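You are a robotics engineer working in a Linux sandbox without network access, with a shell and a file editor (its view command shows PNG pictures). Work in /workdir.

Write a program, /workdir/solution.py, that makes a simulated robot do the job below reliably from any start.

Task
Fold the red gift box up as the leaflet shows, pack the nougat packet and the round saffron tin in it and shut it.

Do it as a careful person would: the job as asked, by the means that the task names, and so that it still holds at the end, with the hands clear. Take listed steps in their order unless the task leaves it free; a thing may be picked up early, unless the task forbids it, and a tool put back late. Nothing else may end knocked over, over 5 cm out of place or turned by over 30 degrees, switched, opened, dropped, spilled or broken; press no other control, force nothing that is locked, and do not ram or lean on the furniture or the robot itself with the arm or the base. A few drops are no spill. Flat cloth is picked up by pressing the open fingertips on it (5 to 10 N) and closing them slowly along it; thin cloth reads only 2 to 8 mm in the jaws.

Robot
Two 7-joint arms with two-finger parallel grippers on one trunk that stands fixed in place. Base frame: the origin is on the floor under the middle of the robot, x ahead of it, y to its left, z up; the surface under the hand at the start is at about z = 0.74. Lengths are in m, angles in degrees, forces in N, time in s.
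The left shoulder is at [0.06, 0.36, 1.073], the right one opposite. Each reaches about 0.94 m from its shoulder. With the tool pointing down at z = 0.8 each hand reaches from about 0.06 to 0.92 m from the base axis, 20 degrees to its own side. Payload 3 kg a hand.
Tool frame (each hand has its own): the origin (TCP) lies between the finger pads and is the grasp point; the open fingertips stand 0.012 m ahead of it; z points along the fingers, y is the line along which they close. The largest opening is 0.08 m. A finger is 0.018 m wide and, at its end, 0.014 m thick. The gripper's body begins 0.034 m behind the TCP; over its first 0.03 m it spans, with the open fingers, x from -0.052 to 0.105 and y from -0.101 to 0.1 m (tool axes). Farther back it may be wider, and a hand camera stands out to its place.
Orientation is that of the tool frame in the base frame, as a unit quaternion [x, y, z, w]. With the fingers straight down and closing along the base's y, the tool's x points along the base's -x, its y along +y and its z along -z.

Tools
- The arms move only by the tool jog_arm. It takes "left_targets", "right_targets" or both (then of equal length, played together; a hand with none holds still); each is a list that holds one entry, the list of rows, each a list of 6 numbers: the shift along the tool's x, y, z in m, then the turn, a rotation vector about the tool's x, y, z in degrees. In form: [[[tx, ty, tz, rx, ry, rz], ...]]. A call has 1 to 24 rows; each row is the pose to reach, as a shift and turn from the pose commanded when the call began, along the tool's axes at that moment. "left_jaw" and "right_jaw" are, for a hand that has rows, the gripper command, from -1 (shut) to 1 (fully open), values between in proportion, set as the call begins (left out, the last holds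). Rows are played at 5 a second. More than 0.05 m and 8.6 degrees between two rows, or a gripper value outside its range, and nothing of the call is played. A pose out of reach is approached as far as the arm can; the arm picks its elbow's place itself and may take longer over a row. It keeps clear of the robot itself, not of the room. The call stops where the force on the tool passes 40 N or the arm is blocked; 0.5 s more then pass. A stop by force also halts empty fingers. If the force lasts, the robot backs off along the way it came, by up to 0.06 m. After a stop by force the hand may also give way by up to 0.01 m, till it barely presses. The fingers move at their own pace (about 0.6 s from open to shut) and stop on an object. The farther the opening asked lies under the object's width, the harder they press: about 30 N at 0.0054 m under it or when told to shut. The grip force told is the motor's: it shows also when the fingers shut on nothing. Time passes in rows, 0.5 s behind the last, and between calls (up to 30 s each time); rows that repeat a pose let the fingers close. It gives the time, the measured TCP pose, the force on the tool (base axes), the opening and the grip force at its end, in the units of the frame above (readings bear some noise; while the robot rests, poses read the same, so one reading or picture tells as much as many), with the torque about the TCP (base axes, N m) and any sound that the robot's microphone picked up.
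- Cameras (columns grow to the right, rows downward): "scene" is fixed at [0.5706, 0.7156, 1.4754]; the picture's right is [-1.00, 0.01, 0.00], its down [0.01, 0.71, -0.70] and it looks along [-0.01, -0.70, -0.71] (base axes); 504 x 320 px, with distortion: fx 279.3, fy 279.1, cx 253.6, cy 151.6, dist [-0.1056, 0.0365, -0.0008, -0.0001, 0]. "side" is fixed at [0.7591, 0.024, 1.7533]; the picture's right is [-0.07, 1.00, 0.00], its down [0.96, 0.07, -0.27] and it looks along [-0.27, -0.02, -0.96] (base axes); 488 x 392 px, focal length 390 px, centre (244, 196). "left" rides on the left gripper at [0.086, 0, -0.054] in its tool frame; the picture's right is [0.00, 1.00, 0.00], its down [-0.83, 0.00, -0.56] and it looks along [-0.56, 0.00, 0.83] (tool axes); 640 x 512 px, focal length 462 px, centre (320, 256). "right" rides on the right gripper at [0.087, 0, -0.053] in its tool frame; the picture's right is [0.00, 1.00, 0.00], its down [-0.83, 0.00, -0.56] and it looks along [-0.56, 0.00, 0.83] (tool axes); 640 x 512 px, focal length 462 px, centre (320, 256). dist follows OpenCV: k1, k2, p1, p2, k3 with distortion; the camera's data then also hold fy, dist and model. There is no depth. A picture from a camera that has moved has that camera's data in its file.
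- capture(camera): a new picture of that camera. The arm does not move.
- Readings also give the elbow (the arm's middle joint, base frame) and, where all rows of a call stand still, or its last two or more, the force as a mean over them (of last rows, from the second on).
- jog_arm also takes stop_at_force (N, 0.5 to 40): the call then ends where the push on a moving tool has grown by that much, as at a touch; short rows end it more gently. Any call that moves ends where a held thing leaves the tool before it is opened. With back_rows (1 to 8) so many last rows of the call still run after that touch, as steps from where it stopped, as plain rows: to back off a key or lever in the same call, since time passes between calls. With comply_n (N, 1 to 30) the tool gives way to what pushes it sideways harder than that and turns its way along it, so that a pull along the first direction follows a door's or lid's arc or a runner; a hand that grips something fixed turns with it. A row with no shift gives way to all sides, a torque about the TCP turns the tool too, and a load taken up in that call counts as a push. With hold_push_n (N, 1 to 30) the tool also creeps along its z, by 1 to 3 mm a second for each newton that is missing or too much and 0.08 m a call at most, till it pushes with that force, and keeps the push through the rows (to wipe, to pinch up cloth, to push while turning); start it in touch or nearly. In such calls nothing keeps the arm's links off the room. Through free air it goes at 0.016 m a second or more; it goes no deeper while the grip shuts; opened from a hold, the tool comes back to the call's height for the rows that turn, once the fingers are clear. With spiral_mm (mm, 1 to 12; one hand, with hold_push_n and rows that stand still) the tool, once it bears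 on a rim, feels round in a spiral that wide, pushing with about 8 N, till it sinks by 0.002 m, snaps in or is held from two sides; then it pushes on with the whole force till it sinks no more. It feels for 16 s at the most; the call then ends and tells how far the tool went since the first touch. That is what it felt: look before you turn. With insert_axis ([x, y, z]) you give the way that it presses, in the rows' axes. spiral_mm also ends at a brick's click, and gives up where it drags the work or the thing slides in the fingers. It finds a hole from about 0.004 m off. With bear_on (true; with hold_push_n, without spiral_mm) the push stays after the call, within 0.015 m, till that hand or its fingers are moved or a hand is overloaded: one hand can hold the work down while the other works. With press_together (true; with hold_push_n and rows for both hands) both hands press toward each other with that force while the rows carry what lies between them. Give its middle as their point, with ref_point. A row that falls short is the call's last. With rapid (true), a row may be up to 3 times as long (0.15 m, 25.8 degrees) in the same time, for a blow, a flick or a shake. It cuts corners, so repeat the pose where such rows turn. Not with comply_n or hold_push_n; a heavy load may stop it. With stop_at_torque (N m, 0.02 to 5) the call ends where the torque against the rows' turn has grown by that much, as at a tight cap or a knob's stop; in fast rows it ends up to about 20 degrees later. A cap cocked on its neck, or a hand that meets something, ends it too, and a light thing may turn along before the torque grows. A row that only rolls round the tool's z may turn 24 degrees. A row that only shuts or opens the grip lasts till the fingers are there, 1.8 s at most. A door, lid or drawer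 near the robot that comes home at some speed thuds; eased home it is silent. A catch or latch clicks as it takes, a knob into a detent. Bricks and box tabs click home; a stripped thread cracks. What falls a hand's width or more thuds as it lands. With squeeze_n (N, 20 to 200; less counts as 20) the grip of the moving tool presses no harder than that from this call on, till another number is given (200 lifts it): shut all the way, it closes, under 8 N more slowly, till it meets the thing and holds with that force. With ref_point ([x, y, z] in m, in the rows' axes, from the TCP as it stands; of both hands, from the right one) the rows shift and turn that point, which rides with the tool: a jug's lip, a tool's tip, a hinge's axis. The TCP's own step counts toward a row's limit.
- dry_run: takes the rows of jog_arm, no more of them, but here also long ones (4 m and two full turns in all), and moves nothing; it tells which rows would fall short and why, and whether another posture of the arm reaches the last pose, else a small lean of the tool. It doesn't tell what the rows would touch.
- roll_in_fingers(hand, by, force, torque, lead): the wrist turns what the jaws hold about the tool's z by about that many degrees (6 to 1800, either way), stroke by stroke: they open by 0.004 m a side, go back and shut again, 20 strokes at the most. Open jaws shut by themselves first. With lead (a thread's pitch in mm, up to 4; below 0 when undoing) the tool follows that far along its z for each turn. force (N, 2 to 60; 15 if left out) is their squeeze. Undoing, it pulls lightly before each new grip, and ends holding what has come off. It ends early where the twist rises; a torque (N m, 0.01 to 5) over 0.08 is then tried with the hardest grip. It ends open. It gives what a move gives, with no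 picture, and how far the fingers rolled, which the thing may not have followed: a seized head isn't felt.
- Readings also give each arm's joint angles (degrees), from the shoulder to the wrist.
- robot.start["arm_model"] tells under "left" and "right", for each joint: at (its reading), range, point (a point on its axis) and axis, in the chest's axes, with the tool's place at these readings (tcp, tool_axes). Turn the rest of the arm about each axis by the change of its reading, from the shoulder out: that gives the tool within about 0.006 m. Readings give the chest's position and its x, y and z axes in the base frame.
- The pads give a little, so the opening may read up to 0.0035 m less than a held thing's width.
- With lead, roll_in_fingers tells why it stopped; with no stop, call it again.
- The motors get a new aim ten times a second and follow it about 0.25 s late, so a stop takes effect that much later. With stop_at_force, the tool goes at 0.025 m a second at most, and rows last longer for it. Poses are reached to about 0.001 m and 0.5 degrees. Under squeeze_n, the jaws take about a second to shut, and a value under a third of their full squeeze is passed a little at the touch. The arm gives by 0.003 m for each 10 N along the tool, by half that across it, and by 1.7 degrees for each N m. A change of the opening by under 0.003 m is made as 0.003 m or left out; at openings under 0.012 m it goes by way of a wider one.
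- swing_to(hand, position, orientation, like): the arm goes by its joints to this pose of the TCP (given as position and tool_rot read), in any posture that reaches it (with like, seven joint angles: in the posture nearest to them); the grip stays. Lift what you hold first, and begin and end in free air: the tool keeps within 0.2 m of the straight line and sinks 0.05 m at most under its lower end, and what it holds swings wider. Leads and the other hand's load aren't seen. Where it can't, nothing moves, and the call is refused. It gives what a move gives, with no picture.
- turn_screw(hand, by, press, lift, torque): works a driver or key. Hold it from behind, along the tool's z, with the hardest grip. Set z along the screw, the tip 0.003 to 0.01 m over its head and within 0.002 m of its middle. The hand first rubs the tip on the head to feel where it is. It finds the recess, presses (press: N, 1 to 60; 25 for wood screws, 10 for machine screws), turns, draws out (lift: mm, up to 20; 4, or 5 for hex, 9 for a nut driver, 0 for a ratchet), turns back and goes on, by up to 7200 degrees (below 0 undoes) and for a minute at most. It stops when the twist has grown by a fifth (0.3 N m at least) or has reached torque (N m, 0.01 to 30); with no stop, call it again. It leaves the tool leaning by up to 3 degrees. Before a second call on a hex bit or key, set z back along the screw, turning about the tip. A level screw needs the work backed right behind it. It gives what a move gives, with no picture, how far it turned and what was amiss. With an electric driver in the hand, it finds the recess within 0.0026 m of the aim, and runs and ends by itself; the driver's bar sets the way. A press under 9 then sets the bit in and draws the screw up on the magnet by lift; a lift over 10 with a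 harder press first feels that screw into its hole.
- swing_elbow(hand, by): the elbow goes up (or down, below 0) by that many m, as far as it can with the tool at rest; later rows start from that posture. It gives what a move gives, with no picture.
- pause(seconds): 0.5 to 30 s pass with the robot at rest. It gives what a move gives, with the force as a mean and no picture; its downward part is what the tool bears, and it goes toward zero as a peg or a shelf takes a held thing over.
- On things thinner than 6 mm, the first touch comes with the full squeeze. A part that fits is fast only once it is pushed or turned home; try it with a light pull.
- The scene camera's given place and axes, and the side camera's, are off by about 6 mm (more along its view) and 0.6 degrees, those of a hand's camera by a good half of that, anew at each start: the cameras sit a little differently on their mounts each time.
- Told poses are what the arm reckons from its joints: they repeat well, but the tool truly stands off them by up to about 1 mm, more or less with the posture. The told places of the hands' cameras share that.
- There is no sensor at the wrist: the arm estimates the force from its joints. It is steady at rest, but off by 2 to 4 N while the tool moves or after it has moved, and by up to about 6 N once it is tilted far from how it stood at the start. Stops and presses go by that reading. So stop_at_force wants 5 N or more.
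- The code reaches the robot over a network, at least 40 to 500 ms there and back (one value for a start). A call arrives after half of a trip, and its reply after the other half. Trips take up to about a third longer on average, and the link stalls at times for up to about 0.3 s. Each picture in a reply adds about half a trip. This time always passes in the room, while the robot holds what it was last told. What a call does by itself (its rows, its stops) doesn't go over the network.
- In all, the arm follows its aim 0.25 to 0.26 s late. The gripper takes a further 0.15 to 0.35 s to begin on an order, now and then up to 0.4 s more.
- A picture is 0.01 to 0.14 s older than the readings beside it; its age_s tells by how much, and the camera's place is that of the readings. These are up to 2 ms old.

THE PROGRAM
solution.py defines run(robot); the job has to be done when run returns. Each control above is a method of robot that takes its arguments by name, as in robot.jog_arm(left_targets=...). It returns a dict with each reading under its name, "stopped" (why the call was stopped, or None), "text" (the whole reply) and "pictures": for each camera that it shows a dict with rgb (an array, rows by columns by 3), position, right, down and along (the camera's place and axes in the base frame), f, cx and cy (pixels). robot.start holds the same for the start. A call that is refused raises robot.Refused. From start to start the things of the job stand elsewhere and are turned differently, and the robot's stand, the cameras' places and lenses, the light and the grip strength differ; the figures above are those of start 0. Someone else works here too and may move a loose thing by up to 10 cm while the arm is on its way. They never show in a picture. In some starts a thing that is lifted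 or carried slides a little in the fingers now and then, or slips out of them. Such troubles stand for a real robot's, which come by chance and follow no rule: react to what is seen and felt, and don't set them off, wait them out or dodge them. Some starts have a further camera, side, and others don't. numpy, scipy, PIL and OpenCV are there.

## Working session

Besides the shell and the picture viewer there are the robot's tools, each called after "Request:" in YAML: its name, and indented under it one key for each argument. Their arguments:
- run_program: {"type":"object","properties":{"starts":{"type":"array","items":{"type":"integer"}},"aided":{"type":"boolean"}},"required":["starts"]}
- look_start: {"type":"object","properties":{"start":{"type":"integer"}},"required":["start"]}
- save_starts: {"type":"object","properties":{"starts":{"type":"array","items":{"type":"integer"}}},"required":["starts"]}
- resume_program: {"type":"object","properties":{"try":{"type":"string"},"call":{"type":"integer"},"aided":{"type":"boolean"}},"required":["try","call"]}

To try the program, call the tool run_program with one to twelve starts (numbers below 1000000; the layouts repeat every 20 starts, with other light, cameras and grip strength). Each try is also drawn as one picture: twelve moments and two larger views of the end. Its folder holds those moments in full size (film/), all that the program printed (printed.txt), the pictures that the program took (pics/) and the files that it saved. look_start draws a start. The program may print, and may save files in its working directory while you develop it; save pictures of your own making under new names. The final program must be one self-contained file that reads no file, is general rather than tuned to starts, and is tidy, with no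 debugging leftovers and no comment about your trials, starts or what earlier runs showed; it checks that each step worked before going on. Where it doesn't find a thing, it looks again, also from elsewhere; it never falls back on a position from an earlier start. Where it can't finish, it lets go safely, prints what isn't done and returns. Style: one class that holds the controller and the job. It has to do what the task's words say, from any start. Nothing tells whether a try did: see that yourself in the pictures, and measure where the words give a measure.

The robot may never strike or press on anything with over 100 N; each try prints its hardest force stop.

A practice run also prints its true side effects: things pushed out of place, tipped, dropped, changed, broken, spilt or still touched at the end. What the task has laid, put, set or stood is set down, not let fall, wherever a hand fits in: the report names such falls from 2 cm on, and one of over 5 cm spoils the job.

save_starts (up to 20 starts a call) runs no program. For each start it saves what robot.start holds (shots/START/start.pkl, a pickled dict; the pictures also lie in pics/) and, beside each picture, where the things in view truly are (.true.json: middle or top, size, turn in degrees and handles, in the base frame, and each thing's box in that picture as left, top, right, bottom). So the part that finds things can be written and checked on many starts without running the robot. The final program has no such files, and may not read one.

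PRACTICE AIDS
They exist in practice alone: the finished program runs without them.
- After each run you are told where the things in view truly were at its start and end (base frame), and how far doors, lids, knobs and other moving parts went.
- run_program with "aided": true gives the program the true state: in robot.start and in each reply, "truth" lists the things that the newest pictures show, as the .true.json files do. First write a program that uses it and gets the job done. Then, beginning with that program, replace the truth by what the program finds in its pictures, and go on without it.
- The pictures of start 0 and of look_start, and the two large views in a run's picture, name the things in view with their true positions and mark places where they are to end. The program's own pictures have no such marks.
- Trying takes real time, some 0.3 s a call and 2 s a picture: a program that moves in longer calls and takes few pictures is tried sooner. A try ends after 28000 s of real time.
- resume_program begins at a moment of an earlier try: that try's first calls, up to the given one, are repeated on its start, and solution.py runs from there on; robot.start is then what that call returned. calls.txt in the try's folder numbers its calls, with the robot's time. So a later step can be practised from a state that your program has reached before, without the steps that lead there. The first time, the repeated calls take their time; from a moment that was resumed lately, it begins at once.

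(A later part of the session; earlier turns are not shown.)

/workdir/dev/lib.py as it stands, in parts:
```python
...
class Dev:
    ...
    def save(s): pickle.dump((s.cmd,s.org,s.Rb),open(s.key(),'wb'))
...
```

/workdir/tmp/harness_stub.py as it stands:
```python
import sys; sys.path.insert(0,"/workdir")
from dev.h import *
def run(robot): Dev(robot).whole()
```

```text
truly, parts that move: red gift box left back ear turns from 90 (shut) to 0 (open) degrees: 0 at the start, -23.3 to 155.1 on the way, 89.5 at the end; red gift box left lid wing turns from 90 (shut) to 0 (open) degrees: 0 at the start, 0 to 162 on the way, 93.4 at the end; red gift box back wall turns from 90 (shut) to 0 (open) degrees: -0 at the start, -0.1 to 150.2 on the way, 90.8 at the end; red gift box left outer wall turns from 90 (shut) to 0 (open) degrees: -0 at the start, -0.6 to 90.5 on the way, 89.6 at the end; red gift box lid turns from 90 (shut) to 0 (open) degrees: -0 at the start, -20.6 to 91.5 on the way, 91.3 at the end; red gift box left wall top turns from 90 (shut) to 0 (open) degrees: 0 at the start, -0.4 to 91.3 on the way, 89.9 at the end; red gift box left inner wall turns from 90 (shut) to 0 (open) degrees: 0 at the start, 0 to 140.9 on the way, 89.4 at the end; red gift box tuck flap turns from 90 (shut) to 0 (open) degrees: -0 at the start, -34.3 to 123.4 on the way, 88.3 at the end
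The box is folded, packed and shut.

start 319: the program ran to its end; ended at 888 s after 499 calls; force stops 0; side effects: none; picture: runs/117_start319/film.png
truly, at the start (base frame, m): red gift box middle [0.524, 0.275, 0.741], turned 10.0 degrees; nougat packet middle [0.437, -0.084, 0.759], turned 52.0 degrees; red gift box inside top [0.523, 0.279, 0.742], turned 10.0 degrees; round saffron tin middle [0.518, -0.139, 0.758], turned 64.0 degrees; gift board middle [0.475, -0.11, 0.744], turned 56.0 degrees; red gift box lid middle [0.494, 0.445, 0.741], turned to 0.0 degrees (shut 90.0, open 0.0); red gift box back wall middle [0.509, 0.361, 0.741], turned to -0.0 degrees (shut 90.0, open 0.0); red gift box right lid wing middle [0.593, 0.464, 0.741], turned to 0.0 degrees (shut 90.0, open 0.0); red gift box right back ear middle [0.616, 0.378, 0.741], turned to 0.0 degrees (shut 90.0, open 0.0); red gift box tuck flap middle [0.48, 0.527, 0.741], turned to -0.0 degrees (shut 90.0, open 0.0); red gift box left lid wing middle [0.395, 0.429, 0.741], turned to 0.0 degrees (shut 90.0, open 0.0); red gift box left back ear middle [0.403, 0.341, 0.741], turned to 0.0 degrees (shut 90.0, open 0.0); red gift box front wall middle [0.538, 0.19, 0.741], turned to 0.0 degrees (shut 90.0, open 0.0); red gift box right front ear middle [0.645, 0.209, 0.741], turned to -0.0 degrees (shut 90.0, open 0.0); red gift box right outer wall middle [0.639, 0.295, 0.741], turned to -0.0 degrees (shut 90.0, open 0.0); red gift box right wall top middle [0.672, 0.301, 0.741], turned to 0.0 degrees (shut 90.0, open 0.0)
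truly, at the end (base frame, m): red gift box middle [0.482, 0.209, 0.741], turned -92.0 degrees; nougat packet middle [0.488, 0.242, 0.752], turned -1.0 degrees; red gift box inside top [0.486, 0.209, 0.742], turned -92.0 degrees; round saffron tin middle [0.479, 0.182, 0.751], turned 62.0 degrees; red gift box left wall top middle [0.485, 0.293, 0.803], turned to 88.7 degrees (shut 90.0, open 0.0); red gift box right wall top middle [0.479, 0.126, 0.803], turned to 88.7 degrees (shut 90.0, open 0.0); red gift box left lid wing middle [0.485, 0.286, 0.778], turned to 91.6 degrees (shut 90.0, open 0.0); red gift box left outer wall middle [0.485, 0.295, 0.772], turned to 89.6 degrees (shut 90.0, open 0.0); red gift box left front ear middle [0.453, 0.294, 0.771], turned to 89.7 degrees (shut 90.0, open 0.0); red gift box left inner wall middle [0.485, 0.29, 0.773], turned to 90.7 degrees (shut 90.0, open 0.0); red gift box lid middle [0.482, 0.209, 0.801], turned to 91.4 degrees (shut 90.0, open 0.0); red gift box right front ear middle [0.448, 0.127, 0.771], turned to 89.6 degrees (shut 90.0, open 0.0); red gift box right lid wing middle [0.48, 0.133, 0.778], turned to 92.2 degrees (shut 90.0, open 0.0); red gift box left back ear middle [0.516, 0.292, 0.77], turned to 89.5 degrees (shut 90.0, open 0.0); red gift box right outer wall middle [0.479, 0.123, 0.772], turned to 89.6 degrees (shut 90.0, open 0.0); red gift box right inner wall middle [0.48, 0.129, 0.773], turned to 90.7 degrees (shut 90.0, open 0.0)
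truly, parts that move: red gift box lid turns from 90 (shut) to 0 (open) degrees: 0 at the start, -26.4 to 91.5 on the way, 91.4 at the end; red gift box back wall turns from 90 (shut) to 0 (open) degrees: -0 at the start, -0 to 150.1 on the way, 90.8 at the end; red gift box right lid wing turns from 90 (shut) to 0 (open) degrees: 0 at the start, 0 to 168.5 on the way, 92.2 at the end; red gift box right back ear turns from 90 (shut) to 0 (open) degrees: 0 at the start, -22.8 to 155.7 on the way, 89.5 at the end; red gift box tuck flap turns from 90 (shut) to 0 (open) degrees: -0 at the start, -39.2 to 122.3 on the way, 88.2 at the end; red gift box left lid wing turns from 90 (shut) to 0 (open) degrees: 0 at the start, 0 to 160.9 on the way, 91.6 at the end; red gift box left back ear turns from 90 (shut) to 0 (open) degrees: 0 at the start, -22.8 to 155.7 on the way, 89.5 at the end; red gift box front wall turns from 90 (shut) to 0 (open) degrees: 0 at the start, 0 to 148.1 on the way, 89.4 at the end
The box is folded, packed and shut.
```

```bash
cd /workdir; for s in 311 313 314; do echo == $s; grep -n -i "stop" runs/117_start$s/calls.txt | cut -c1-160 | head -5; done; sed -n 1,6p runs/117_start311/calls.txt; ls runs/117_start311/film; python - <<'E'
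from PIL import Image
import glob
im=Image.open('runs/117_start311/film.png'); print(im.size)
E
```

```text
== 311
== 313
== 314
1 1.3 s pause
2 1.4 s capture
3 1.6 s capture
4 1.8 s capture
5 5.0 s jog_arm
6 6.3 s pause
00_0s.png
01_33s.png
02_64s.png
03_107s.png
04_152s.png
05_214s.png
06_298s.png
07_420s.png
08_549s.png
09_679s.png
10_800s.png
11_933s.png
(1280, 1000)
```

View /workdir/runs/117_start311/film.png

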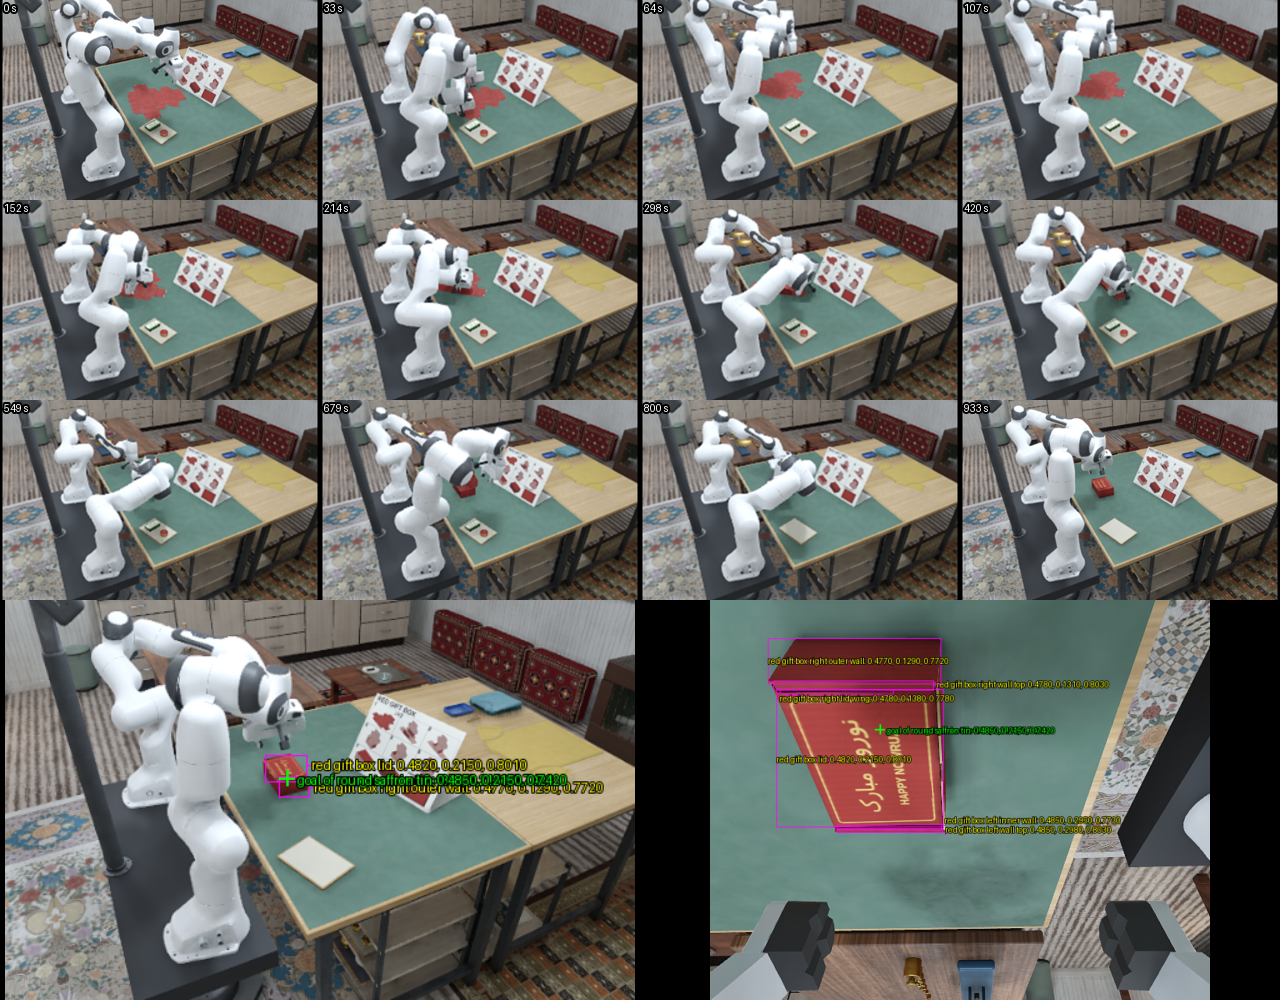

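Request:
run_program:
  starts: [300,301,302,303,304,305,306,307]

```text
start 300: the program ran to its end; ended at 809 s after 476 calls; force stops 1, the hardest at 40 N; side effects: none; picture: runs/118_start300/film.png
truly, at the start (base frame, m): red gift box middle [0.552, 0.146, 0.741], turned -9.0 degrees; nougat packet middle [0.446, -0.228, 0.759], turned 36.0 degrees; red gift box inside top [0.552, 0.15, 0.742], turned -9.0 degrees; round saffron tin middle [0.508, -0.302, 0.758], turned 48.0 degrees; gift board middle [0.475, -0.262, 0.744], turned 40.0 degrees; red gift box lid middle [0.578, 0.317, 0.741], turned to 0.0 degrees (shut 90.0, open 0.0); red gift box back wall middle [0.565, 0.232, 0.741], turned to -0.0 degrees (shut 90.0, open 0.0); red gift box right lid wing middle [0.678, 0.303, 0.741], turned to 0.0 degrees (shut 90.0, open 0.0); red gift box left lid wing middle [0.479, 0.334, 0.741], turned to 0.0 degrees (shut 90.0, open 0.0); red gift box tuck flap middle [0.591, 0.399, 0.741], turned to -0.0 degrees (shut 90.0, open 0.0); red gift box right back ear middle [0.672, 0.214, 0.741], turned to 0.0 degrees (shut 90.0, open 0.0); red gift box left back ear middle [0.458, 0.247, 0.741], turned to 0.0 degrees (shut 90.0, open 0.0); red gift box right outer wall middle [0.667, 0.128, 0.741], turned to -0.0 degrees (shut 90.0, open 0.0); red gift box left outer wall middle [0.436, 0.164, 0.741], turned to -0.0 degrees (shut 90.0, open 0.0); red gift box right wall top middle [0.7, 0.123, 0.741], turned to 0.0 degrees (shut 90.0, open 0.0); red gift box left wall top middle [0.403, 0.169, 0.741], turned to 0.0 degrees (shut 90.0, open 0.0)
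truly, at the end (base frame, m): red gift box middle [0.483, 0.214, 0.741], turned -93.0 degrees; nougat packet middle [0.489, 0.244, 0.752], turned -2.0 degrees; red gift box inside top [0.487, 0.214, 0.742], turned -93.0 degrees; round saffron tin middle [0.478, 0.186, 0.751], turned 45.0 degrees; red gift box left wall top middle [0.487, 0.298, 0.803], turned to 92.7 degrees (shut 90.0, open 0.0); red gift box right wall top middle [0.479, 0.13, 0.803], turned to 93.8 degrees (shut 90.0, open 0.0); red gift box left lid wing middle [0.487, 0.291, 0.778], turned to 91.6 degrees (shut 90.0, open 0.0); red gift box left front ear middle [0.456, 0.299, 0.771], turned to 89.5 degrees (shut 90.0, open 0.0); red gift box left outer wall middle [0.488, 0.3, 0.772], turned to 89.6 degrees (shut 90.0, open 0.0); red gift box left inner wall middle [0.487, 0.295, 0.772], turned to 86.6 degrees (shut 90.0, open 0.0); red gift box lid middle [0.483, 0.214, 0.801], turned to 91.5 degrees (shut 90.0, open 0.0); red gift box right front ear middle [0.447, 0.132, 0.771], turned to 89.5 degrees (shut 90.0, open 0.0); red gift box right lid wing middle [0.479, 0.137, 0.778], turned to 92.2 degrees (shut 90.0, open 0.0); red gift box left back ear middle [0.518, 0.296, 0.77], turned to 89.5 degrees (shut 90.0, open 0.0); red gift box right outer wall middle [0.479, 0.128, 0.772], turned to 89.6 degrees (shut 90.0, open 0.0); red gift box right inner wall middle [0.479, 0.133, 0.772], turned to 85.6 degrees (shut 90.0, open 0.0)
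truly, parts that move: red gift box lid turns from 90 (shut) to 0 (open) degrees: 0 at the start, -27.5 to 91.5 on the way, 91.5 at the end; red gift box back wall turns from 90 (shut) to 0 (open) degrees: -0 at the start, -0 to 151 on the way, 90.7 at the end; red gift box right lid wing turns from 90 (shut) to 0 (open) degrees: 0 at the start, 0 to 160.7 on the way, 92.2 at the end; red gift box left lid wing turns from 90 (shut) to 0 (open) degrees: 0 at the start, 0 to 172 on the way, 91.6 at the end; red gift box tuck flap turns from 90 (shut) to 0 (open) degrees: -0 at the start, -34.2 to 120.7 on the way, 88.1 at the end; red gift box right back ear turns from 90 (shut) to 0 (open) degrees: 0 at the start, -25.5 to 155.1 on the way, 89.5 at the end; red gift box left back ear turns from 90 (shut) to 0 (open) degrees: 0 at the start, -25.5 to 156.6 on the way, 89.5 at the end; red gift box right outer wall turns from 90 (shut) to 0 (open) degrees: -0 at the start, -3.2 to 90.5 on the way, 89.6 at the end
The box is folded, packed and shut.

start 301: the program ran to its end; ended at 1071 s after 584 calls; force stops 0; side effects: none; picture: runs/118_start301/film.png
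truly, at the start (base frame, m): red gift box middle [0.554, 0.267, 0.741], turned -104.0 degrees; nougat packet middle [0.62, -0.028, 0.759], turned 31.0 degrees; red gift box inside top [0.558, 0.266, 0.742], turned -104.0 degrees; round saffron tin middle [0.676, -0.108, 0.758], turned 43.0 degrees; red gift box front wall middle [0.47, 0.289, 0.741], turned to 0.0 degrees (shut 90.0, open 0.0); gift board middle [0.646, -0.065, 0.744], turned 35.0 degrees; red gift box left front ear middle [0.498, 0.393, 0.741], turned to -0.0 degrees (shut 90.0, open 0.0); red gift box right front ear middle [0.444, 0.184, 0.741], turned to -0.0 degrees (shut 90.0, open 0.0); red gift box left outer wall middle [0.583, 0.38, 0.741], turned to -0.0 degrees (shut 90.0, open 0.0); red gift box left wall top middle [0.591, 0.413, 0.741], turned to 0.0 degrees (shut 90.0, open 0.0); red gift box right outer wall middle [0.525, 0.154, 0.741], turned to -0.0 degrees (shut 90.0, open 0.0); red gift box left inner wall middle [0.599, 0.445, 0.741], turned to 0.0 degrees (shut 90.0, open 0.0); red gift box right inner wall middle [0.508, 0.09, 0.741], turned to 0.0 degrees (shut 90.0, open 0.0); red gift box back wall middle [0.638, 0.245, 0.741], turned to -0.0 degrees (shut 90.0, open 0.0); red gift box right wall top middle [0.516, 0.122, 0.741], turned to 0.0 degrees (shut 90.0, open 0.0); red gift box left back ear middle [0.663, 0.351, 0.741], turned to 0.0 degrees (shut 90.0, open 0.0)
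truly, at the end (base frame, m): red gift box middle [0.484, 0.213, 0.741], turned -93.0 degrees; nougat packet middle [0.49, 0.243, 0.752], turned -2.0 degrees; red gift box inside top [0.488, 0.213, 0.742], turned -93.0 degrees; round saffron tin middle [0.482, 0.185, 0.751], turned 40.0 degrees; red gift box left wall top middle [0.489, 0.296, 0.803], turned to 95.0 degrees (shut 90.0, open 0.0); red gift box right wall top middle [0.479, 0.129, 0.803], turned to 89.5 degrees (shut 90.0, open 0.0); red gift box left lid wing middle [0.488, 0.289, 0.778], turned to 94.2 degrees (shut 90.0, open 0.0); red gift box left front ear middle [0.458, 0.298, 0.771], turned to 89.5 degrees (shut 90.0, open 0.0); red gift box left outer wall middle [0.489, 0.299, 0.772], turned to 89.6 degrees (shut 90.0, open 0.0); red gift box left inner wall middle [0.489, 0.294, 0.772], turned to 84.3 degrees (shut 90.0, open 0.0); red gift box lid middle [0.484, 0.213, 0.801], turned to 91.3 degrees (shut 90.0, open 0.0); red gift box right front ear middle [0.448, 0.131, 0.771], turned to 89.5 degrees (shut 90.0, open 0.0); red gift box right lid wing middle [0.479, 0.136, 0.778], turned to 90.9 degrees (shut 90.0, open 0.0); red gift box left back ear middle [0.52, 0.295, 0.77], turned to 89.5 degrees (shut 90.0, open 0.0); red gift box right outer wall middle [0.479, 0.127, 0.772], turned to 89.6 degrees (shut 90.0, open 0.0); red gift box right inner wall middle [0.479, 0.132, 0.773], turned to 89.9 degrees (shut 90.0, open 0.0)
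truly, parts that move: red gift box front wall turns from 90 (shut) to 0 (open) degrees: 0 at the start, 0 to 146.3 on the way, 89.4 at the end; red gift box left front ear turns from 90 (shut) to 0 (open) degrees: -0 at the start, -19.5 to 163.7 on the way, 89.5 at the end; red gift box right front ear turns from 90 (shut) to 0 (open) degrees: -0 at the start, -19.5 to 160.4 on the way, 89.5 at the end; red gift box left outer wall turns from 90 (shut) to 0 (open) degrees: -0 at the start, -0.5 to 90.5 on the way, 89.6 at the end; red gift box left wall top turns from 90 (shut) to 0 (open) degrees: 0 at the start, -0.4 to 96.1 on the way, 95 at the end; red gift box right outer wall turns from 90 (shut) to 0 (open) degrees: -0 at the start, -1.6 to 90.5 on the way, 89.6 at the end; red gift box left inner wall turns from 90 (shut) to 0 (open) degrees: 0 at the start, 0 to 141.3 on the way, 84.3 at the end; red gift box right inner wall turns from 90 (shut) to 0 (open) degrees: 0 at the start, 0 to 140.8 on the way, 89.9 at the end
Looking again: the flat box is no longer where it was
Looking again: the flat box is no longer where it was
The box is folded, packed and shut.

start 302: the program ran to its end; ended at 880 s after 523 calls; force stops 2, the hardest at 40 N; side effects: none; picture: runs/118_start302/film.png
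truly, at the start (base frame, m): red gift box middle [0.48, 0.201, 0.741], turned 26.0 degrees; nougat packet middle [0.524, -0.05, 0.759], turned -94.0 degrees; red gift box inside top [0.478, 0.204, 0.742], turned 26.0 degrees; round saffron tin middle [0.427, -0.049, 0.758], turned -82.0 degrees; gift board middle [0.479, -0.049, 0.744], turned -90.0 degrees; red gift box right lid wing middle [0.495, 0.401, 0.741], turned to 0.0 degrees (shut 90.0, open 0.0); red gift box right back ear middle [0.54, 0.324, 0.741], turned to 0.0 degrees (shut 90.0, open 0.0); red gift box lid middle [0.405, 0.357, 0.741], turned to 0.0 degrees (shut 90.0, open 0.0); red gift box right wall top middle [0.615, 0.266, 0.741], turned to 0.0 degrees (shut 90.0, open 0.0); red gift box right inner wall middle [0.645, 0.28, 0.741], turned to 0.0 degrees (shut 90.0, open 0.0); red gift box right outer wall middle [0.585, 0.251, 0.741], turned to -0.0 degrees (shut 90.0, open 0.0); red gift box back wall middle [0.442, 0.279, 0.741], turned to -0.0 degrees (shut 90.0, open 0.0); red gift box tuck flap middle [0.369, 0.431, 0.741], turned to -0.0 degrees (shut 90.0, open 0.0); red gift box left front ear middle [0.419, 0.077, 0.741], turned to -0.0 degrees (shut 90.0, open 0.0); red gift box front wall middle [0.517, 0.123, 0.741], turned to 0.0 degrees (shut 90.0, open 0.0); red gift box left lid wing middle [0.314, 0.314, 0.741], turned to 0.0 degrees (shut 90.0, open 0.0)
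truly, at the end (base frame, m): red gift box middle [0.481, 0.218, 0.741], turned -92.0 degrees; nougat packet middle [0.492, 0.247, 0.752], turned 179.0 degrees; red gift box inside top [0.485, 0.218, 0.742], turned -92.0 degrees; round saffron tin middle [0.48, 0.188, 0.751], turned -83.0 degrees; red gift box left wall top middle [0.484, 0.302, 0.803], turned to 94.5 degrees (shut 90.0, open 0.0); red gift box right wall top middle [0.478, 0.135, 0.803], turned to 91.5 degrees (shut 90.0, open 0.0); red gift box left lid wing middle [0.484, 0.294, 0.778], turned to 93.7 degrees (shut 90.0, open 0.0); red gift box left outer wall middle [0.484, 0.304, 0.772], turned to 89.6 degrees (shut 90.0, open 0.0); red gift box left front ear middle [0.453, 0.303, 0.771], turned to 89.5 degrees (shut 90.0, open 0.0); red gift box left inner wall middle [0.484, 0.299, 0.772], turned to 84.8 degrees (shut 90.0, open 0.0); red gift box lid middle [0.481, 0.218, 0.801], turned to 91.2 degrees (shut 90.0, open 0.0); red gift box left back ear middle [0.515, 0.301, 0.77], turned to 89.5 degrees (shut 90.0, open 0.0); red gift box right front ear middle [0.447, 0.136, 0.771], turned to 89.5 degrees (shut 90.0, open 0.0); red gift box right lid wing middle [0.478, 0.141, 0.778], turned to 90.8 degrees (shut 90.0, open 0.0); red gift box right outer wall middle [0.478, 0.132, 0.772], turned to 89.6 degrees (shut 90.0, open 0.0); red gift box right inner wall middle [0.479, 0.138, 0.772], turned to 87.8 degrees (shut 90.0, open 0.0)
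truly, parts that move: red gift box right lid wing turns from 90 (shut) to 0 (open) degrees: 0 at the start, 0 to 162.7 on the way, 90.8 at the end; red gift box right back ear turns from 90 (shut) to 0 (open) degrees: 0 at the start, -27.6 to 155.9 on the way, 89.5 at the end; red gift box lid turns from 90 (shut) to 0 (open) degrees: 0 at the start, -21.1 to 91.5 on the way, 91.2 at the end; red gift box right wall top turns from 90 (shut) to 0 (open) degrees: 0 at the start, -0.4 to 92.7 on the way, 91.5 at the end; red gift box right inner wall turns from 90 (shut) to 0 (open) degrees: 0 at the start, 0 to 141.1 on the way, 87.8 at the end; red gift box right outer wall turns from 90 (shut) to 0 (open) degrees: -0 at the start, -11.1 to 90.5 on the way, 89.6 at the end; red gift box back wall turns from 90 (shut) to 0 (open) degrees: -0 at the start, -0 to 152.4 on the way, 91 at the end; red gift box tuck flap turns from 90 (shut) to 0 (open) degrees: -0 at the start, -33.7 to 126.1 on the way, 88.4 at the end
The box is folded, packed and shut.

start 303: the program ran to its end; ended at 849 s after 505 calls; force stops 0; side effects: none; picture: runs/118_start303/film.png
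truly, at the start (base frame, m): red gift box middle [0.462, 0.219, 0.741], turned -78.0 degrees; nougat packet middle [0.469, -0.075, 0.76], turned -51.0 degrees; red gift box inside top [0.466, 0.22, 0.742], turned -78.0 degrees; round saffron tin middle [0.398, -0.141, 0.759], turned -39.0 degrees; red gift box left lid wing middle [0.611, 0.354, 0.741], turned to -0.0 degrees (shut 90.0, open 0.0); red gift box left back ear middle [0.523, 0.342, 0.741], turned to -0.0 degrees (shut 90.0, open 0.0); red gift box lid middle [0.631, 0.255, 0.741], turned to 0.1 degrees (shut 90.0, open 0.0); red gift box back wall middle [0.547, 0.237, 0.741], turned to -0.1 degrees (shut 90.0, open 0.0); red gift box left outer wall middle [0.438, 0.333, 0.741], turned to 0.0 degrees (shut 90.0, open 0.0); red gift box left wall top middle [0.431, 0.366, 0.741], turned to -0.0 degrees (shut 90.0, open 0.0); red gift box left inner wall middle [0.424, 0.398, 0.741], turned to -0.0 degrees (shut 90.0, open 0.0); red gift box tuck flap middle [0.712, 0.272, 0.741], turned to 0.0 degrees (shut 90.0, open 0.0); red gift box right lid wing middle [0.653, 0.157, 0.741], turned to -0.0 degrees (shut 90.0, open 0.0); red gift box right back ear middle [0.568, 0.131, 0.741], turned to -0.0 degrees (shut 90.0, open 0.0); red gift box left front ear middle [0.356, 0.307, 0.741], turned to 0.0 degrees (shut 90.0, open 0.0); red gift box front wall middle [0.377, 0.201, 0.741], turned to 0.0 degrees (shut 90.0, open 0.0)
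truly, at the end (base frame, m): red gift box middle [0.48, 0.218, 0.741], turned -93.0 degrees; nougat packet middle [0.489, 0.244, 0.752], turned 0.0 degrees; red gift box inside top [0.484, 0.218, 0.742], turned -93.0 degrees; round saffron tin middle [0.479, 0.189, 0.751], turned -50.0 degrees; red gift box left wall top middle [0.484, 0.302, 0.803], turned to 92.5 degrees (shut 90.0, open 0.0); red gift box right wall top middle [0.476, 0.134, 0.803], turned to 89.2 degrees (shut 90.0, open 0.0); red gift box left lid wing middle [0.483, 0.294, 0.778], turned to 92.7 degrees (shut 90.0, open 0.0); red gift box left outer wall middle [0.484, 0.304, 0.772], turned to 89.6 degrees (shut 90.0, open 0.0); red gift box left front ear middle [0.452, 0.303, 0.771], turned to 89.5 degrees (shut 90.0, open 0.0); red gift box left inner wall middle [0.483, 0.299, 0.772], turned to 86.8 degrees (shut 90.0, open 0.0); red gift box lid middle [0.48, 0.218, 0.801], turned to 91.3 degrees (shut 90.0, open 0.0); red gift box right front ear middle [0.444, 0.136, 0.771], turned to 89.5 degrees (shut 90.0, open 0.0); red gift box left back ear middle [0.514, 0.3, 0.77], turned to 89.5 degrees (shut 90.0, open 0.0); red gift box right lid wing middle [0.476, 0.142, 0.778], turned to 92.4 degrees (shut 90.0, open 0.0); red gift box right outer wall middle [0.476, 0.132, 0.772], turned to 89.6 degrees (shut 90.0, open 0.0); red gift box right inner wall middle [0.476, 0.137, 0.773], turned to 90.1 degrees (shut 90.0, open 0.0)
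truly, parts that move: red gift box left lid wing turns from 90 (shut) to 0 (open) degrees: -0 at the start, -0 to 161.3 on the way, 92.7 at the end; red gift box left back ear turns from 90 (shut) to 0 (open) degrees: -0 at the start, -23.5 to 156.2 on the way, 89.5 at the end; red gift box lid turns from 90 (shut) to 0 (open) degrees: 0.1 at the start, -27.3 to 91.5 on the way, 91.3 at the end; red gift box back wall turns from 90 (shut) to 0 (open) degrees: -0.1 at the start, -0.1 to 150.3 on the way, 90.9 at the end; red gift box left outer wall turns from 90 (shut) to 0 (open) degrees: 0 at the start, -0.7 to 90.5 on the way, 89.6 at the end; red gift box left wall top turns from 90 (shut) to 0 (open) degrees: -0 at the start, -0.4 to 93.5 on the way, 92.5 at the end; red gift box left inner wall turns from 90 (shut) to 0 (open) degrees: -0 at the start, -0 to 141.5 on the way, 86.8 at the end; red gift box tuck flap turns from 90 (shut) to 0 (open) degrees: 0 at the start, -34.8 to 122.8 on the way, 88.3 at the end
The box is folded, packed and shut.

start 304: the program ran to its end; ended at 867 s after 445 calls; force stops 0; side effects: none; picture: runs/118_start304/film.png
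truly, at the start (base frame, m): red gift box middle [0.469, 0.129, 0.741], turned -33.0 degrees; nougat packet middle [0.623, -0.387, 0.759], turned -169.0 degrees; red gift box inside top [0.471, 0.132, 0.742], turned -33.0 degrees; round saffron tin middle [0.598, -0.293, 0.758], turned -157.0 degrees; gift board middle [0.611, -0.343, 0.744], turned -165.0 degrees; red gift box right back ear middle [0.606, 0.142, 0.741], turned to 0.0 degrees (shut 90.0, open 0.0); red gift box right lid wing middle [0.648, 0.22, 0.741], turned to 0.0 degrees (shut 90.0, open 0.0); red gift box back wall middle [0.516, 0.202, 0.741], turned to -0.0 degrees (shut 90.0, open 0.0); red gift box right outer wall middle [0.567, 0.065, 0.741], turned to -0.0 degrees (shut 90.0, open 0.0); red gift box right wall top middle [0.595, 0.047, 0.741], turned to 0.0 degrees (shut 90.0, open 0.0); red gift box lid middle [0.563, 0.274, 0.741], turned to 0.0 degrees (shut 90.0, open 0.0); red gift box right inner wall middle [0.623, 0.029, 0.741], turned to 0.0 degrees (shut 90.0, open 0.0); red gift box tuck flap middle [0.608, 0.343, 0.741], turned to -0.0 degrees (shut 90.0, open 0.0); red gift box right front ear middle [0.514, -0.002, 0.741], turned to -0.0 degrees (shut 90.0, open 0.0); red gift box left back ear middle [0.425, 0.259, 0.741], turned to 0.0 degrees (shut 90.0, open 0.0); red gift box left lid wing middle [0.479, 0.33, 0.741], turned to 0.0 degrees (shut 90.0, open 0.0)
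truly, at the end (base frame, m): red gift box middle [0.48, 0.214, 0.741], turned -90.0 degrees; nougat packet middle [0.487, 0.247, 0.752], turned 178.0 degrees; red gift box inside top [0.484, 0.214, 0.742], turned -90.0 degrees; round saffron tin middle [0.481, 0.185, 0.751], turned -157.0 degrees; red gift box left wall top middle [0.481, 0.298, 0.803], turned to 92.9 degrees (shut 90.0, open 0.0); red gift box right wall top middle [0.479, 0.13, 0.803], turned to 88.6 degrees (shut 90.0, open 0.0); red gift box left lid wing middle [0.48, 0.292, 0.778], turned to 90.0 degrees (shut 90.0, open 0.0); red gift box left outer wall middle [0.481, 0.3, 0.772], turned to 89.6 degrees (shut 90.0, open 0.0); red gift box left inner wall middle [0.481, 0.295, 0.772], turned to 86.4 degrees (shut 90.0, open 0.0); red gift box lid middle [0.48, 0.214, 0.801], turned to 91.1 degrees (shut 90.0, open 0.0); red gift box left front ear middle [0.449, 0.298, 0.771], turned to 89.5 degrees (shut 90.0, open 0.0); red gift box right front ear middle [0.448, 0.131, 0.771], turned to 89.5 degrees (shut 90.0, open 0.0); red gift box left back ear middle [0.511, 0.298, 0.77], turned to 89.5 degrees (shut 90.0, open 0.0); red gift box right lid wing middle [0.479, 0.138, 0.778], turned to 92.8 degrees (shut 90.0, open 0.0); red gift box right outer wall middle [0.479, 0.128, 0.772], turned to 89.6 degrees (shut 90.0, open 0.0); red gift box right inner wall middle [0.479, 0.133, 0.773], turned to 90.8 degrees (shut 90.0, open 0.0)
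truly, parts that move: red gift box right back ear turns from 90 (shut) to 0 (open) degrees: 0 at the start, -24.5 to 154.8 on the way, 89.5 at the end; red gift box right lid wing turns from 90 (shut) to 0 (open) degrees: 0 at the start, 0 to 160 on the way, 92.8 at the end; red gift box back wall turns from 90 (shut) to 0 (open) degrees: -0 at the start, -0 to 150.7 on the way, 91 at the end; red gift box right outer wall turns from 90 (shut) to 0 (open) degrees: -0 at the start, -2.1 to 90.5 on the way, 89.6 at the end; red gift box right wall top turns from 90 (shut) to 0 (open) degrees: 0 at the start, -0.3 to 88.7 on the way, 88.6 at the end; red gift box lid turns from 90 (shut) to 0 (open) degrees: 0 at the start, -24.7 to 91.5 on the way, 91.1 at the end; red gift box right inner wall turns from 90 (shut) to 0 (open) degrees: 0 at the start, 0 to 141.1 on the way, 90.8 at the end; red gift box tuck flap turns from 90 (shut) to 0 (open) degrees: -0 at the start, -34.6 to 126.4 on the way, 88.5 at the end
The box is folded, packed and shut.

start 305: the program ran to its end; ended at 984 s after 492 calls; force stops 0; side effects: none; picture: runs/118_start305/film.png
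truly, at the start (base frame, m): red gift box middle [0.458, 0.129, 0.741], turned -120.0 degrees; nougat packet middle [0.509, -0.336, 0.759], turned 123.0 degrees; red gift box inside top [0.461, 0.127, 0.742], turned -120.0 degrees; round saffron tin middle [0.586, -0.277, 0.758], turned 135.0 degrees; red gift box left back ear middle [0.586, 0.18, 0.741], turned to 0.0 degrees (shut 90.0, open 0.0); red gift box left lid wing middle [0.659, 0.129, 0.741], turned to 0.0 degrees (shut 90.0, open 0.0); gift board middle [0.544, -0.309, 0.744], turned 127.0 degrees; red gift box back wall middle [0.533, 0.085, 0.741], turned to -0.0 degrees (shut 90.0, open 0.0); red gift box lid middle [0.608, 0.043, 0.741], turned to -0.0 degrees (shut 90.0, open 0.0); red gift box left outer wall middle [0.516, 0.23, 0.741], turned to -0.0 degrees (shut 90.0, open 0.0); red gift box left wall top middle [0.533, 0.259, 0.741], turned to 0.0 degrees (shut 90.0, open 0.0); red gift box left inner wall middle [0.549, 0.288, 0.741], turned to 0.0 degrees (shut 90.0, open 0.0); red gift box tuck flap middle [0.68, 0.002, 0.741], turned to -0.0 degrees (shut 90.0, open 0.0); gift box leaflet middle [0.881, 0.085, 0.873], turned -101.0 degrees; red gift box left front ear middle [0.438, 0.265, 0.741], turned to -0.0 degrees (shut 90.0, open 0.0); red gift box right lid wing middle [0.559, -0.045, 0.741], turned to 0.0 degrees (shut 90.0, open 0.0)
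truly, at the end (base frame, m): red gift box middle [0.478, 0.21, 0.741], turned -92.0 degrees; nougat packet middle [0.485, 0.244, 0.752], turned 179.0 degrees; red gift box inside top [0.482, 0.21, 0.742], turned -92.0 degrees; round saffron tin middle [0.476, 0.184, 0.751], turned 134.0 degrees; red gift box left wall top middle [0.48, 0.294, 0.803], turned to 89.2 degrees (shut 90.0, open 0.0); red gift box right wall top middle [0.475, 0.127, 0.803], turned to 90.4 degrees (shut 90.0, open 0.0); red gift box left lid wing middle [0.48, 0.288, 0.778], turned to 90.0 degrees (shut 90.0, open 0.0); red gift box left outer wall middle [0.48, 0.296, 0.772], turned to 89.6 degrees (shut 90.0, open 0.0); red gift box left inner wall middle [0.48, 0.291, 0.773], turned to 90.1 degrees (shut 90.0, open 0.0); red gift box left front ear middle [0.449, 0.295, 0.771], turned to 89.5 degrees (shut 90.0, open 0.0); red gift box lid middle [0.478, 0.21, 0.801], turned to 91.3 degrees (shut 90.0, open 0.0); red gift box right front ear middle [0.444, 0.128, 0.771], turned to 89.5 degrees (shut 90.0, open 0.0); red gift box left back ear middle [0.511, 0.293, 0.77], turned to 89.5 degrees (shut 90.0, open 0.0); red gift box right lid wing middle [0.475, 0.135, 0.778], turned to 94.4 degrees (shut 90.0, open 0.0); red gift box right outer wall middle [0.475, 0.124, 0.772], turned to 89.6 degrees (shut 90.0, open 0.0); red gift box right inner wall middle [0.475, 0.129, 0.772], turned to 88.9 degrees (shut 90.0, open 0.0)
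truly, parts that move: red gift box left back ear turns from 90 (shut) to 0 (open) degrees: 0 at the start, -24.1 to 156.7 on the way, 89.5 at the end; red gift box left lid wing turns from 90 (shut) to 0 (open) degrees: 0 at the start, 0 to 159.2 on the way, 90 at the end; red gift box back wall turns from 90 (shut) to 0 (open) degrees: -0 at the start, -0 to 150.5 on the way, 90.9 at the end; red gift box lid turns from 90 (shut) to 0 (open) degrees: -0 at the start, -22.4 to 91.5 on the way, 91.3 at the end; red gift box left outer wall turns from 90 (shut) to 0 (open) degrees: -0 at the start, -0.6 to 90.5 on the way, 89.6 at the end; red gift box left wall top turns from 90 (shut) to 0 (open) degrees: 0 at the start, -0.4 to 90.3 on the way, 89.2 at the end; red gift box left inner wall turns from 90 (shut) to 0 (open) degrees: 0 at the start, 0 to 141.1 on the way, 90.1 at the end; red gift box tuck flap turns from 90 (shut) to 0 (open) degrees: -0 at the start, -34.4 to 126.5 on the way, 88.3 at the end
The box is folded, packed and shut.

start 306: the program ran to its end; ended at 843 s after 493 calls; force stops 4, the hardest at 40 N; side effects: none; picture: runs/118_start306/film.png
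truly, at the start (base frame, m): red gift box middle [0.495, 0.1, 0.741], turned -81.0 degrees; nougat packet middle [0.489, -0.337, 0.759], turned -150.0 degrees; red gift box inside top [0.499, 0.101, 0.742], turned -81.0 degrees; round saffron tin middle [0.435, -0.257, 0.758], turned -138.0 degrees; red gift box left lid wing middle [0.65, 0.228, 0.741], turned to 0.0 degrees (shut 90.0, open 0.0); red gift box left back ear middle [0.561, 0.221, 0.741], turned to 0.0 degrees (shut 90.0, open 0.0); red gift box lid middle [0.665, 0.128, 0.741], turned to -0.0 degrees (shut 90.0, open 0.0); red gift box back wall middle [0.581, 0.114, 0.741], turned to -0.0 degrees (shut 90.0, open 0.0); red gift box tuck flap middle [0.747, 0.142, 0.741], turned to -0.0 degrees (shut 90.0, open 0.0); red gift box left outer wall middle [0.476, 0.215, 0.741], turned to -0.0 degrees (shut 90.0, open 0.0); red gift box left wall top middle [0.47, 0.248, 0.741], turned to 0.0 degrees (shut 90.0, open 0.0); red gift box left inner wall middle [0.465, 0.281, 0.741], turned to 0.0 degrees (shut 90.0, open 0.0); red gift box right lid wing middle [0.683, 0.029, 0.741], turned to 0.0 degrees (shut 90.0, open 0.0); red gift box right back ear middle [0.597, 0.007, 0.741], turned to 0.0 degrees (shut 90.0, open 0.0); gift box leaflet middle [0.913, 0.098, 0.873], turned -77.0 degrees; gift board middle [0.464, -0.3, 0.744], turned -146.0 degrees
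truly, at the end (base frame, m): red gift box middle [0.476, 0.214, 0.741], turned -92.0 degrees; nougat packet middle [0.485, 0.244, 0.752], turned 179.0 degrees; red gift box inside top [0.48, 0.214, 0.742], turned -92.0 degrees; round saffron tin middle [0.474, 0.187, 0.751], turned -141.0 degrees; red gift box left wall top middle [0.479, 0.298, 0.803], turned to 88.6 degrees (shut 90.0, open 0.0); red gift box right wall top middle [0.472, 0.131, 0.803], turned to 95.4 degrees (shut 90.0, open 0.0); red gift box left lid wing middle [0.478, 0.292, 0.779], turned to 90.0 degrees (shut 90.0, open 0.0); red gift box left outer wall middle [0.479, 0.3, 0.772], turned to 89.6 degrees (shut 90.0, open 0.0); red gift box left inner wall middle [0.479, 0.295, 0.773], turned to 90.8 degrees (shut 90.0, open 0.0); red gift box left front ear middle [0.448, 0.299, 0.771], turned to 89.5 degrees (shut 90.0, open 0.0); red gift box lid middle [0.476, 0.214, 0.802], turned to 89.9 degrees (shut 90.0, open 0.0); red gift box right front ear middle [0.441, 0.132, 0.771], turned to 89.5 degrees (shut 90.0, open 0.0); red gift box left back ear middle [0.51, 0.296, 0.77], turned to 89.5 degrees (shut 90.0, open 0.0); red gift box right lid wing middle [0.472, 0.139, 0.779], turned to 94.9 degrees (shut 90.0, open 0.0); red gift box right outer wall middle [0.472, 0.128, 0.772], turned to 89.6 degrees (shut 90.0, open 0.0); red gift box right inner wall middle [0.472, 0.133, 0.772], turned to 83.9 degrees (shut 90.0, open 0.0)
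truly, parts that move: red gift box left lid wing turns from 90 (shut) to 0 (open) degrees: 0 at the start, 0 to 162.7 on the way, 90 at the end; red gift box left back ear turns from 90 (shut) to 0 (open) degrees: 0 at the start, -25.2 to 156.3 on the way, 89.5 at the end; red gift box lid turns from 90 (shut) to 0 (open) degrees: -0 at the start, -20.7 to 91.5 on the way, 89.9 at the end; red gift box back wall turns from 90 (shut) to 0 (open) degrees: -0 at the start, -0 to 150.9 on the way, 90.7 at the end; red gift box tuck flap turns from 90 (shut) to 0 (open) degrees: -0 at the start, -39.4 to 131.8 on the way, 89.7 at the end; red gift box left outer wall turns from 90 (shut) to 0 (open) degrees: -0 at the start, -0.7 to 90.4 on the way, 89.6 at the end; red gift box left wall top turns from 90 (shut) to 0 (open) degrees: 0 at the start, -0.4 to 88.9 on the way, 88.6 at the end; red gift box left inner wall turns from 90 (shut) to 0 (open) degrees: 0 at the start, 0 to 130.2 on the way, 90.8 at the end
The box is folded, packed and shut.

start 307: the program ran to its end; ended at 388 s after 198 calls; force stops 0; side effects: none; picture: runs/118_start307/film.png
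truly, at the start (base frame, m): red gift box middle [0.511, 0.16, 0.741], turned -30.0 degrees; nougat packet middle [0.658, -0.121, 0.759], turned -120.0 degrees; red gift box inside top [0.513, 0.164, 0.742], turned -30.0 degrees; round saffron tin middle [0.571, -0.079, 0.758], turned -108.0 degrees; red gift box left back ear middle [0.46, 0.288, 0.741], turned to 0.0 degrees (shut 90.0, open 0.0); red gift box left outer wall middle [0.41, 0.219, 0.741], turned to -0.0 degrees (shut 90.0, open 0.0); red gift box left lid wing middle [0.511, 0.361, 0.741], turned to 0.0 degrees (shut 90.0, open 0.0); red gift box left wall top middle [0.381, 0.235, 0.741], turned to -0.0 degrees (shut 90.0, open 0.0); red gift box back wall middle [0.554, 0.236, 0.741], turned to -0.0 degrees (shut 90.0, open 0.0); red gift box left inner wall middle [0.352, 0.252, 0.741], turned to -0.0 degrees (shut 90.0, open 0.0); red gift box lid middle [0.597, 0.31, 0.741], turned to 0.0 degrees (shut 90.0, open 0.0); red gift box left front ear middle [0.375, 0.14, 0.741], turned to -0.0 degrees (shut 90.0, open 0.0); gift board middle [0.618, -0.102, 0.744], turned -116.0 degrees; red gift box tuck flap middle [0.639, 0.381, 0.741], turned to -0.0 degrees (shut 90.0, open 0.0); red gift box front wall middle [0.468, 0.085, 0.741], turned to 0.0 degrees (shut 90.0, open 0.0); red gift box right back ear middle [0.647, 0.18, 0.741], turned to 0.0 degrees (shut 90.0, open 0.0)
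truly, at the end (base frame, m): red gift box middle [0.577, 0.333, 0.741], turned -84.0 degrees; nougat packet middle [0.658, -0.121, 0.759], turned -120.0 degrees; red gift box inside top [0.581, 0.334, 0.742], turned -84.0 degrees; round saffron tin middle [0.571, -0.079, 0.758], turned -108.0 degrees; red gift box tuck flap middle [0.665, 0.342, 0.938], turned to 3.2 degrees (shut 90.0, open 0.0); red gift box right lid wing middle [0.665, 0.241, 0.857], turned to 0.0 degrees (shut 90.0, open 0.0); red gift box lid middle [0.654, 0.341, 0.856], turned to 3.9 degrees (shut 90.0, open 0.0); red gift box left lid wing middle [0.644, 0.441, 0.857], turned to 0.3 degrees (shut 90.0, open 0.0); red gift box left front ear middle [0.529, 0.41, 0.776], turned to 95.2 degrees (shut 90.0, open 0.0); red gift box right back ear middle [0.625, 0.247, 0.775], turned to 73.0 degrees (shut 90.0, open 0.0); red gift box right front ear middle [0.545, 0.248, 0.776], turned to 94.0 degrees (shut 90.0, open 0.0); red gift box left back ear middle [0.607, 0.42, 0.775], turned to 90.7 degrees (shut 90.0, open 0.0); red gift box back wall middle [0.64, 0.34, 0.771], turned to 77.7 degrees (shut 90.0, open 0.0); red gift box front wall middle [0.513, 0.327, 0.77], turned to 73.8 degrees (shut 90.0, open 0.0); red gift box left outer wall middle [0.566, 0.45, 0.741], turned to 0.2 degrees (shut 90.0, open 0.0); red gift box left wall top middle [0.562, 0.483, 0.741], turned to -0.3 degrees (shut 90.0, open 0.0)
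truly, parts that move: red gift box left back ear turns from 90 (shut) to 0 (open) degrees: 0 at the start, -23.1 to 156.1 on the way, 90.7 at the end; red gift box left outer wall turns from 90 (shut) to 0 (open) degrees: -0 at the start, -0.6 to 0.2 on the way, 0.2 at the end; red gift box left lid wing turns from 90 (shut) to 0 (open) degrees: 0 at the start, 0 to 1.3 on the way, 0.3 at the end; red gift box left wall top turns from 90 (shut) to 0 (open) degrees: -0 at the start, -0.5 to 0.7 on the way, -0.3 at the end; red gift box back wall turns from 90 (shut) to 0 (open) degrees: -0 at the start, -0 to 150.2 on the way, 77.7 at the end; red gift box left inner wall turns from 90 (shut) to 0 (open) degrees: -0 at the start, -0 to 0.6 on the way, 0.5 at the end; red gift box lid turns from 90 (shut) to 0 (open) degrees: 0 at the start, 0 to 11.9 on the way, 3.9 at the end; red gift box left front ear turns from 90 (shut) to 0 (open) degrees: -0 at the start, -20 to 164.8 on the way, 95.2 at the end
Stopped: a pose is out of reach. Not done: fold in the ears; fold and lock the left wall; fold and lock the right wall; pack the nougat packet; pack the saffron tin; fold the wings of the lid; shut the lid.
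```

```bash
cd /workdir; tail -22 runs/118_start307/calls.txt | tr '\n' ';'; ls runs/118_start307/pics | grep png | tail -8 | tr '\n' ' '; echo; ls runs/118_start306/pics | grep png | tail -8 | tr '\n' ' '; python - <<'E'
from PIL import Image
import glob
def last(d,n): return sorted(glob.glob(d+'/pics/*.png'),key=lambda p:int(p.split('/')[-1].split('_')[0]))[-n:]
im=Image.new('RGB',(1280,1024))
for i,f in enumerate(last('runs/118_start306',2)+last('runs/118_start305',2)): im.paste(Image.open(f),((i%2)*640,(i//2)*512))
im.save('tmp/v.png')
E
```

```text
177 341.3 s pause;178 341.4 s capture;179 341.8 s capture;180 343.7 s swing_elbow;181 345.1 s jog_arm;182 346.4 s pause;183 346.6 s capture;184 346.9 s capture;185 348.6 s jog_arm;186 354.1 s jog_arm;187 358.8 s pause;188 363.1 s jog_arm;189 364.2 s jog_arm;190 365.6 s pause;191 365.8 s capture;192 366.1 s capture;193 370.8 s jog_arm;194 376.1 s jog_arm;195 379.5 s jog_arm;196 382.2 s jog_arm;197 385.0 s jog_arm;198 387.5 s jog_arm;202_left.png 203_right.png 211_left.png 212_right.png 216_left.png 217_right.png 225_left.png 226_right.png 
462_right.png 481_left.png 500_right.png 511_right.png 526_right.png 529_right.png 538_right.png 541_right.png 
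```

View /workdir/tmp/v.png

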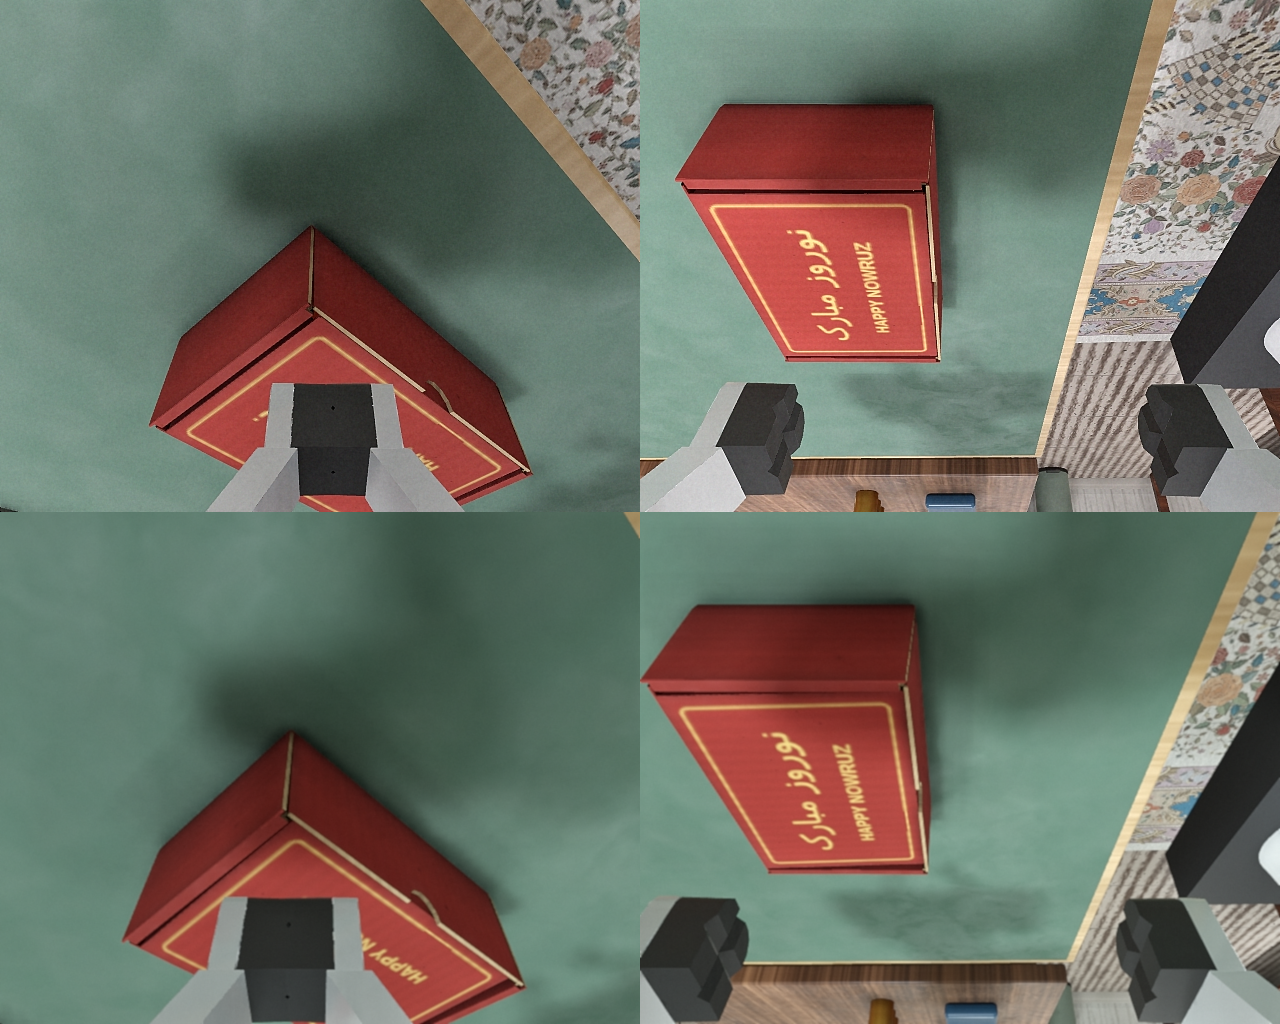

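```bash
cd /workdir; cp job.py tmp/job_117.py; cp tmp/harness_stub.py solution.py
```

```text
(no output)
```

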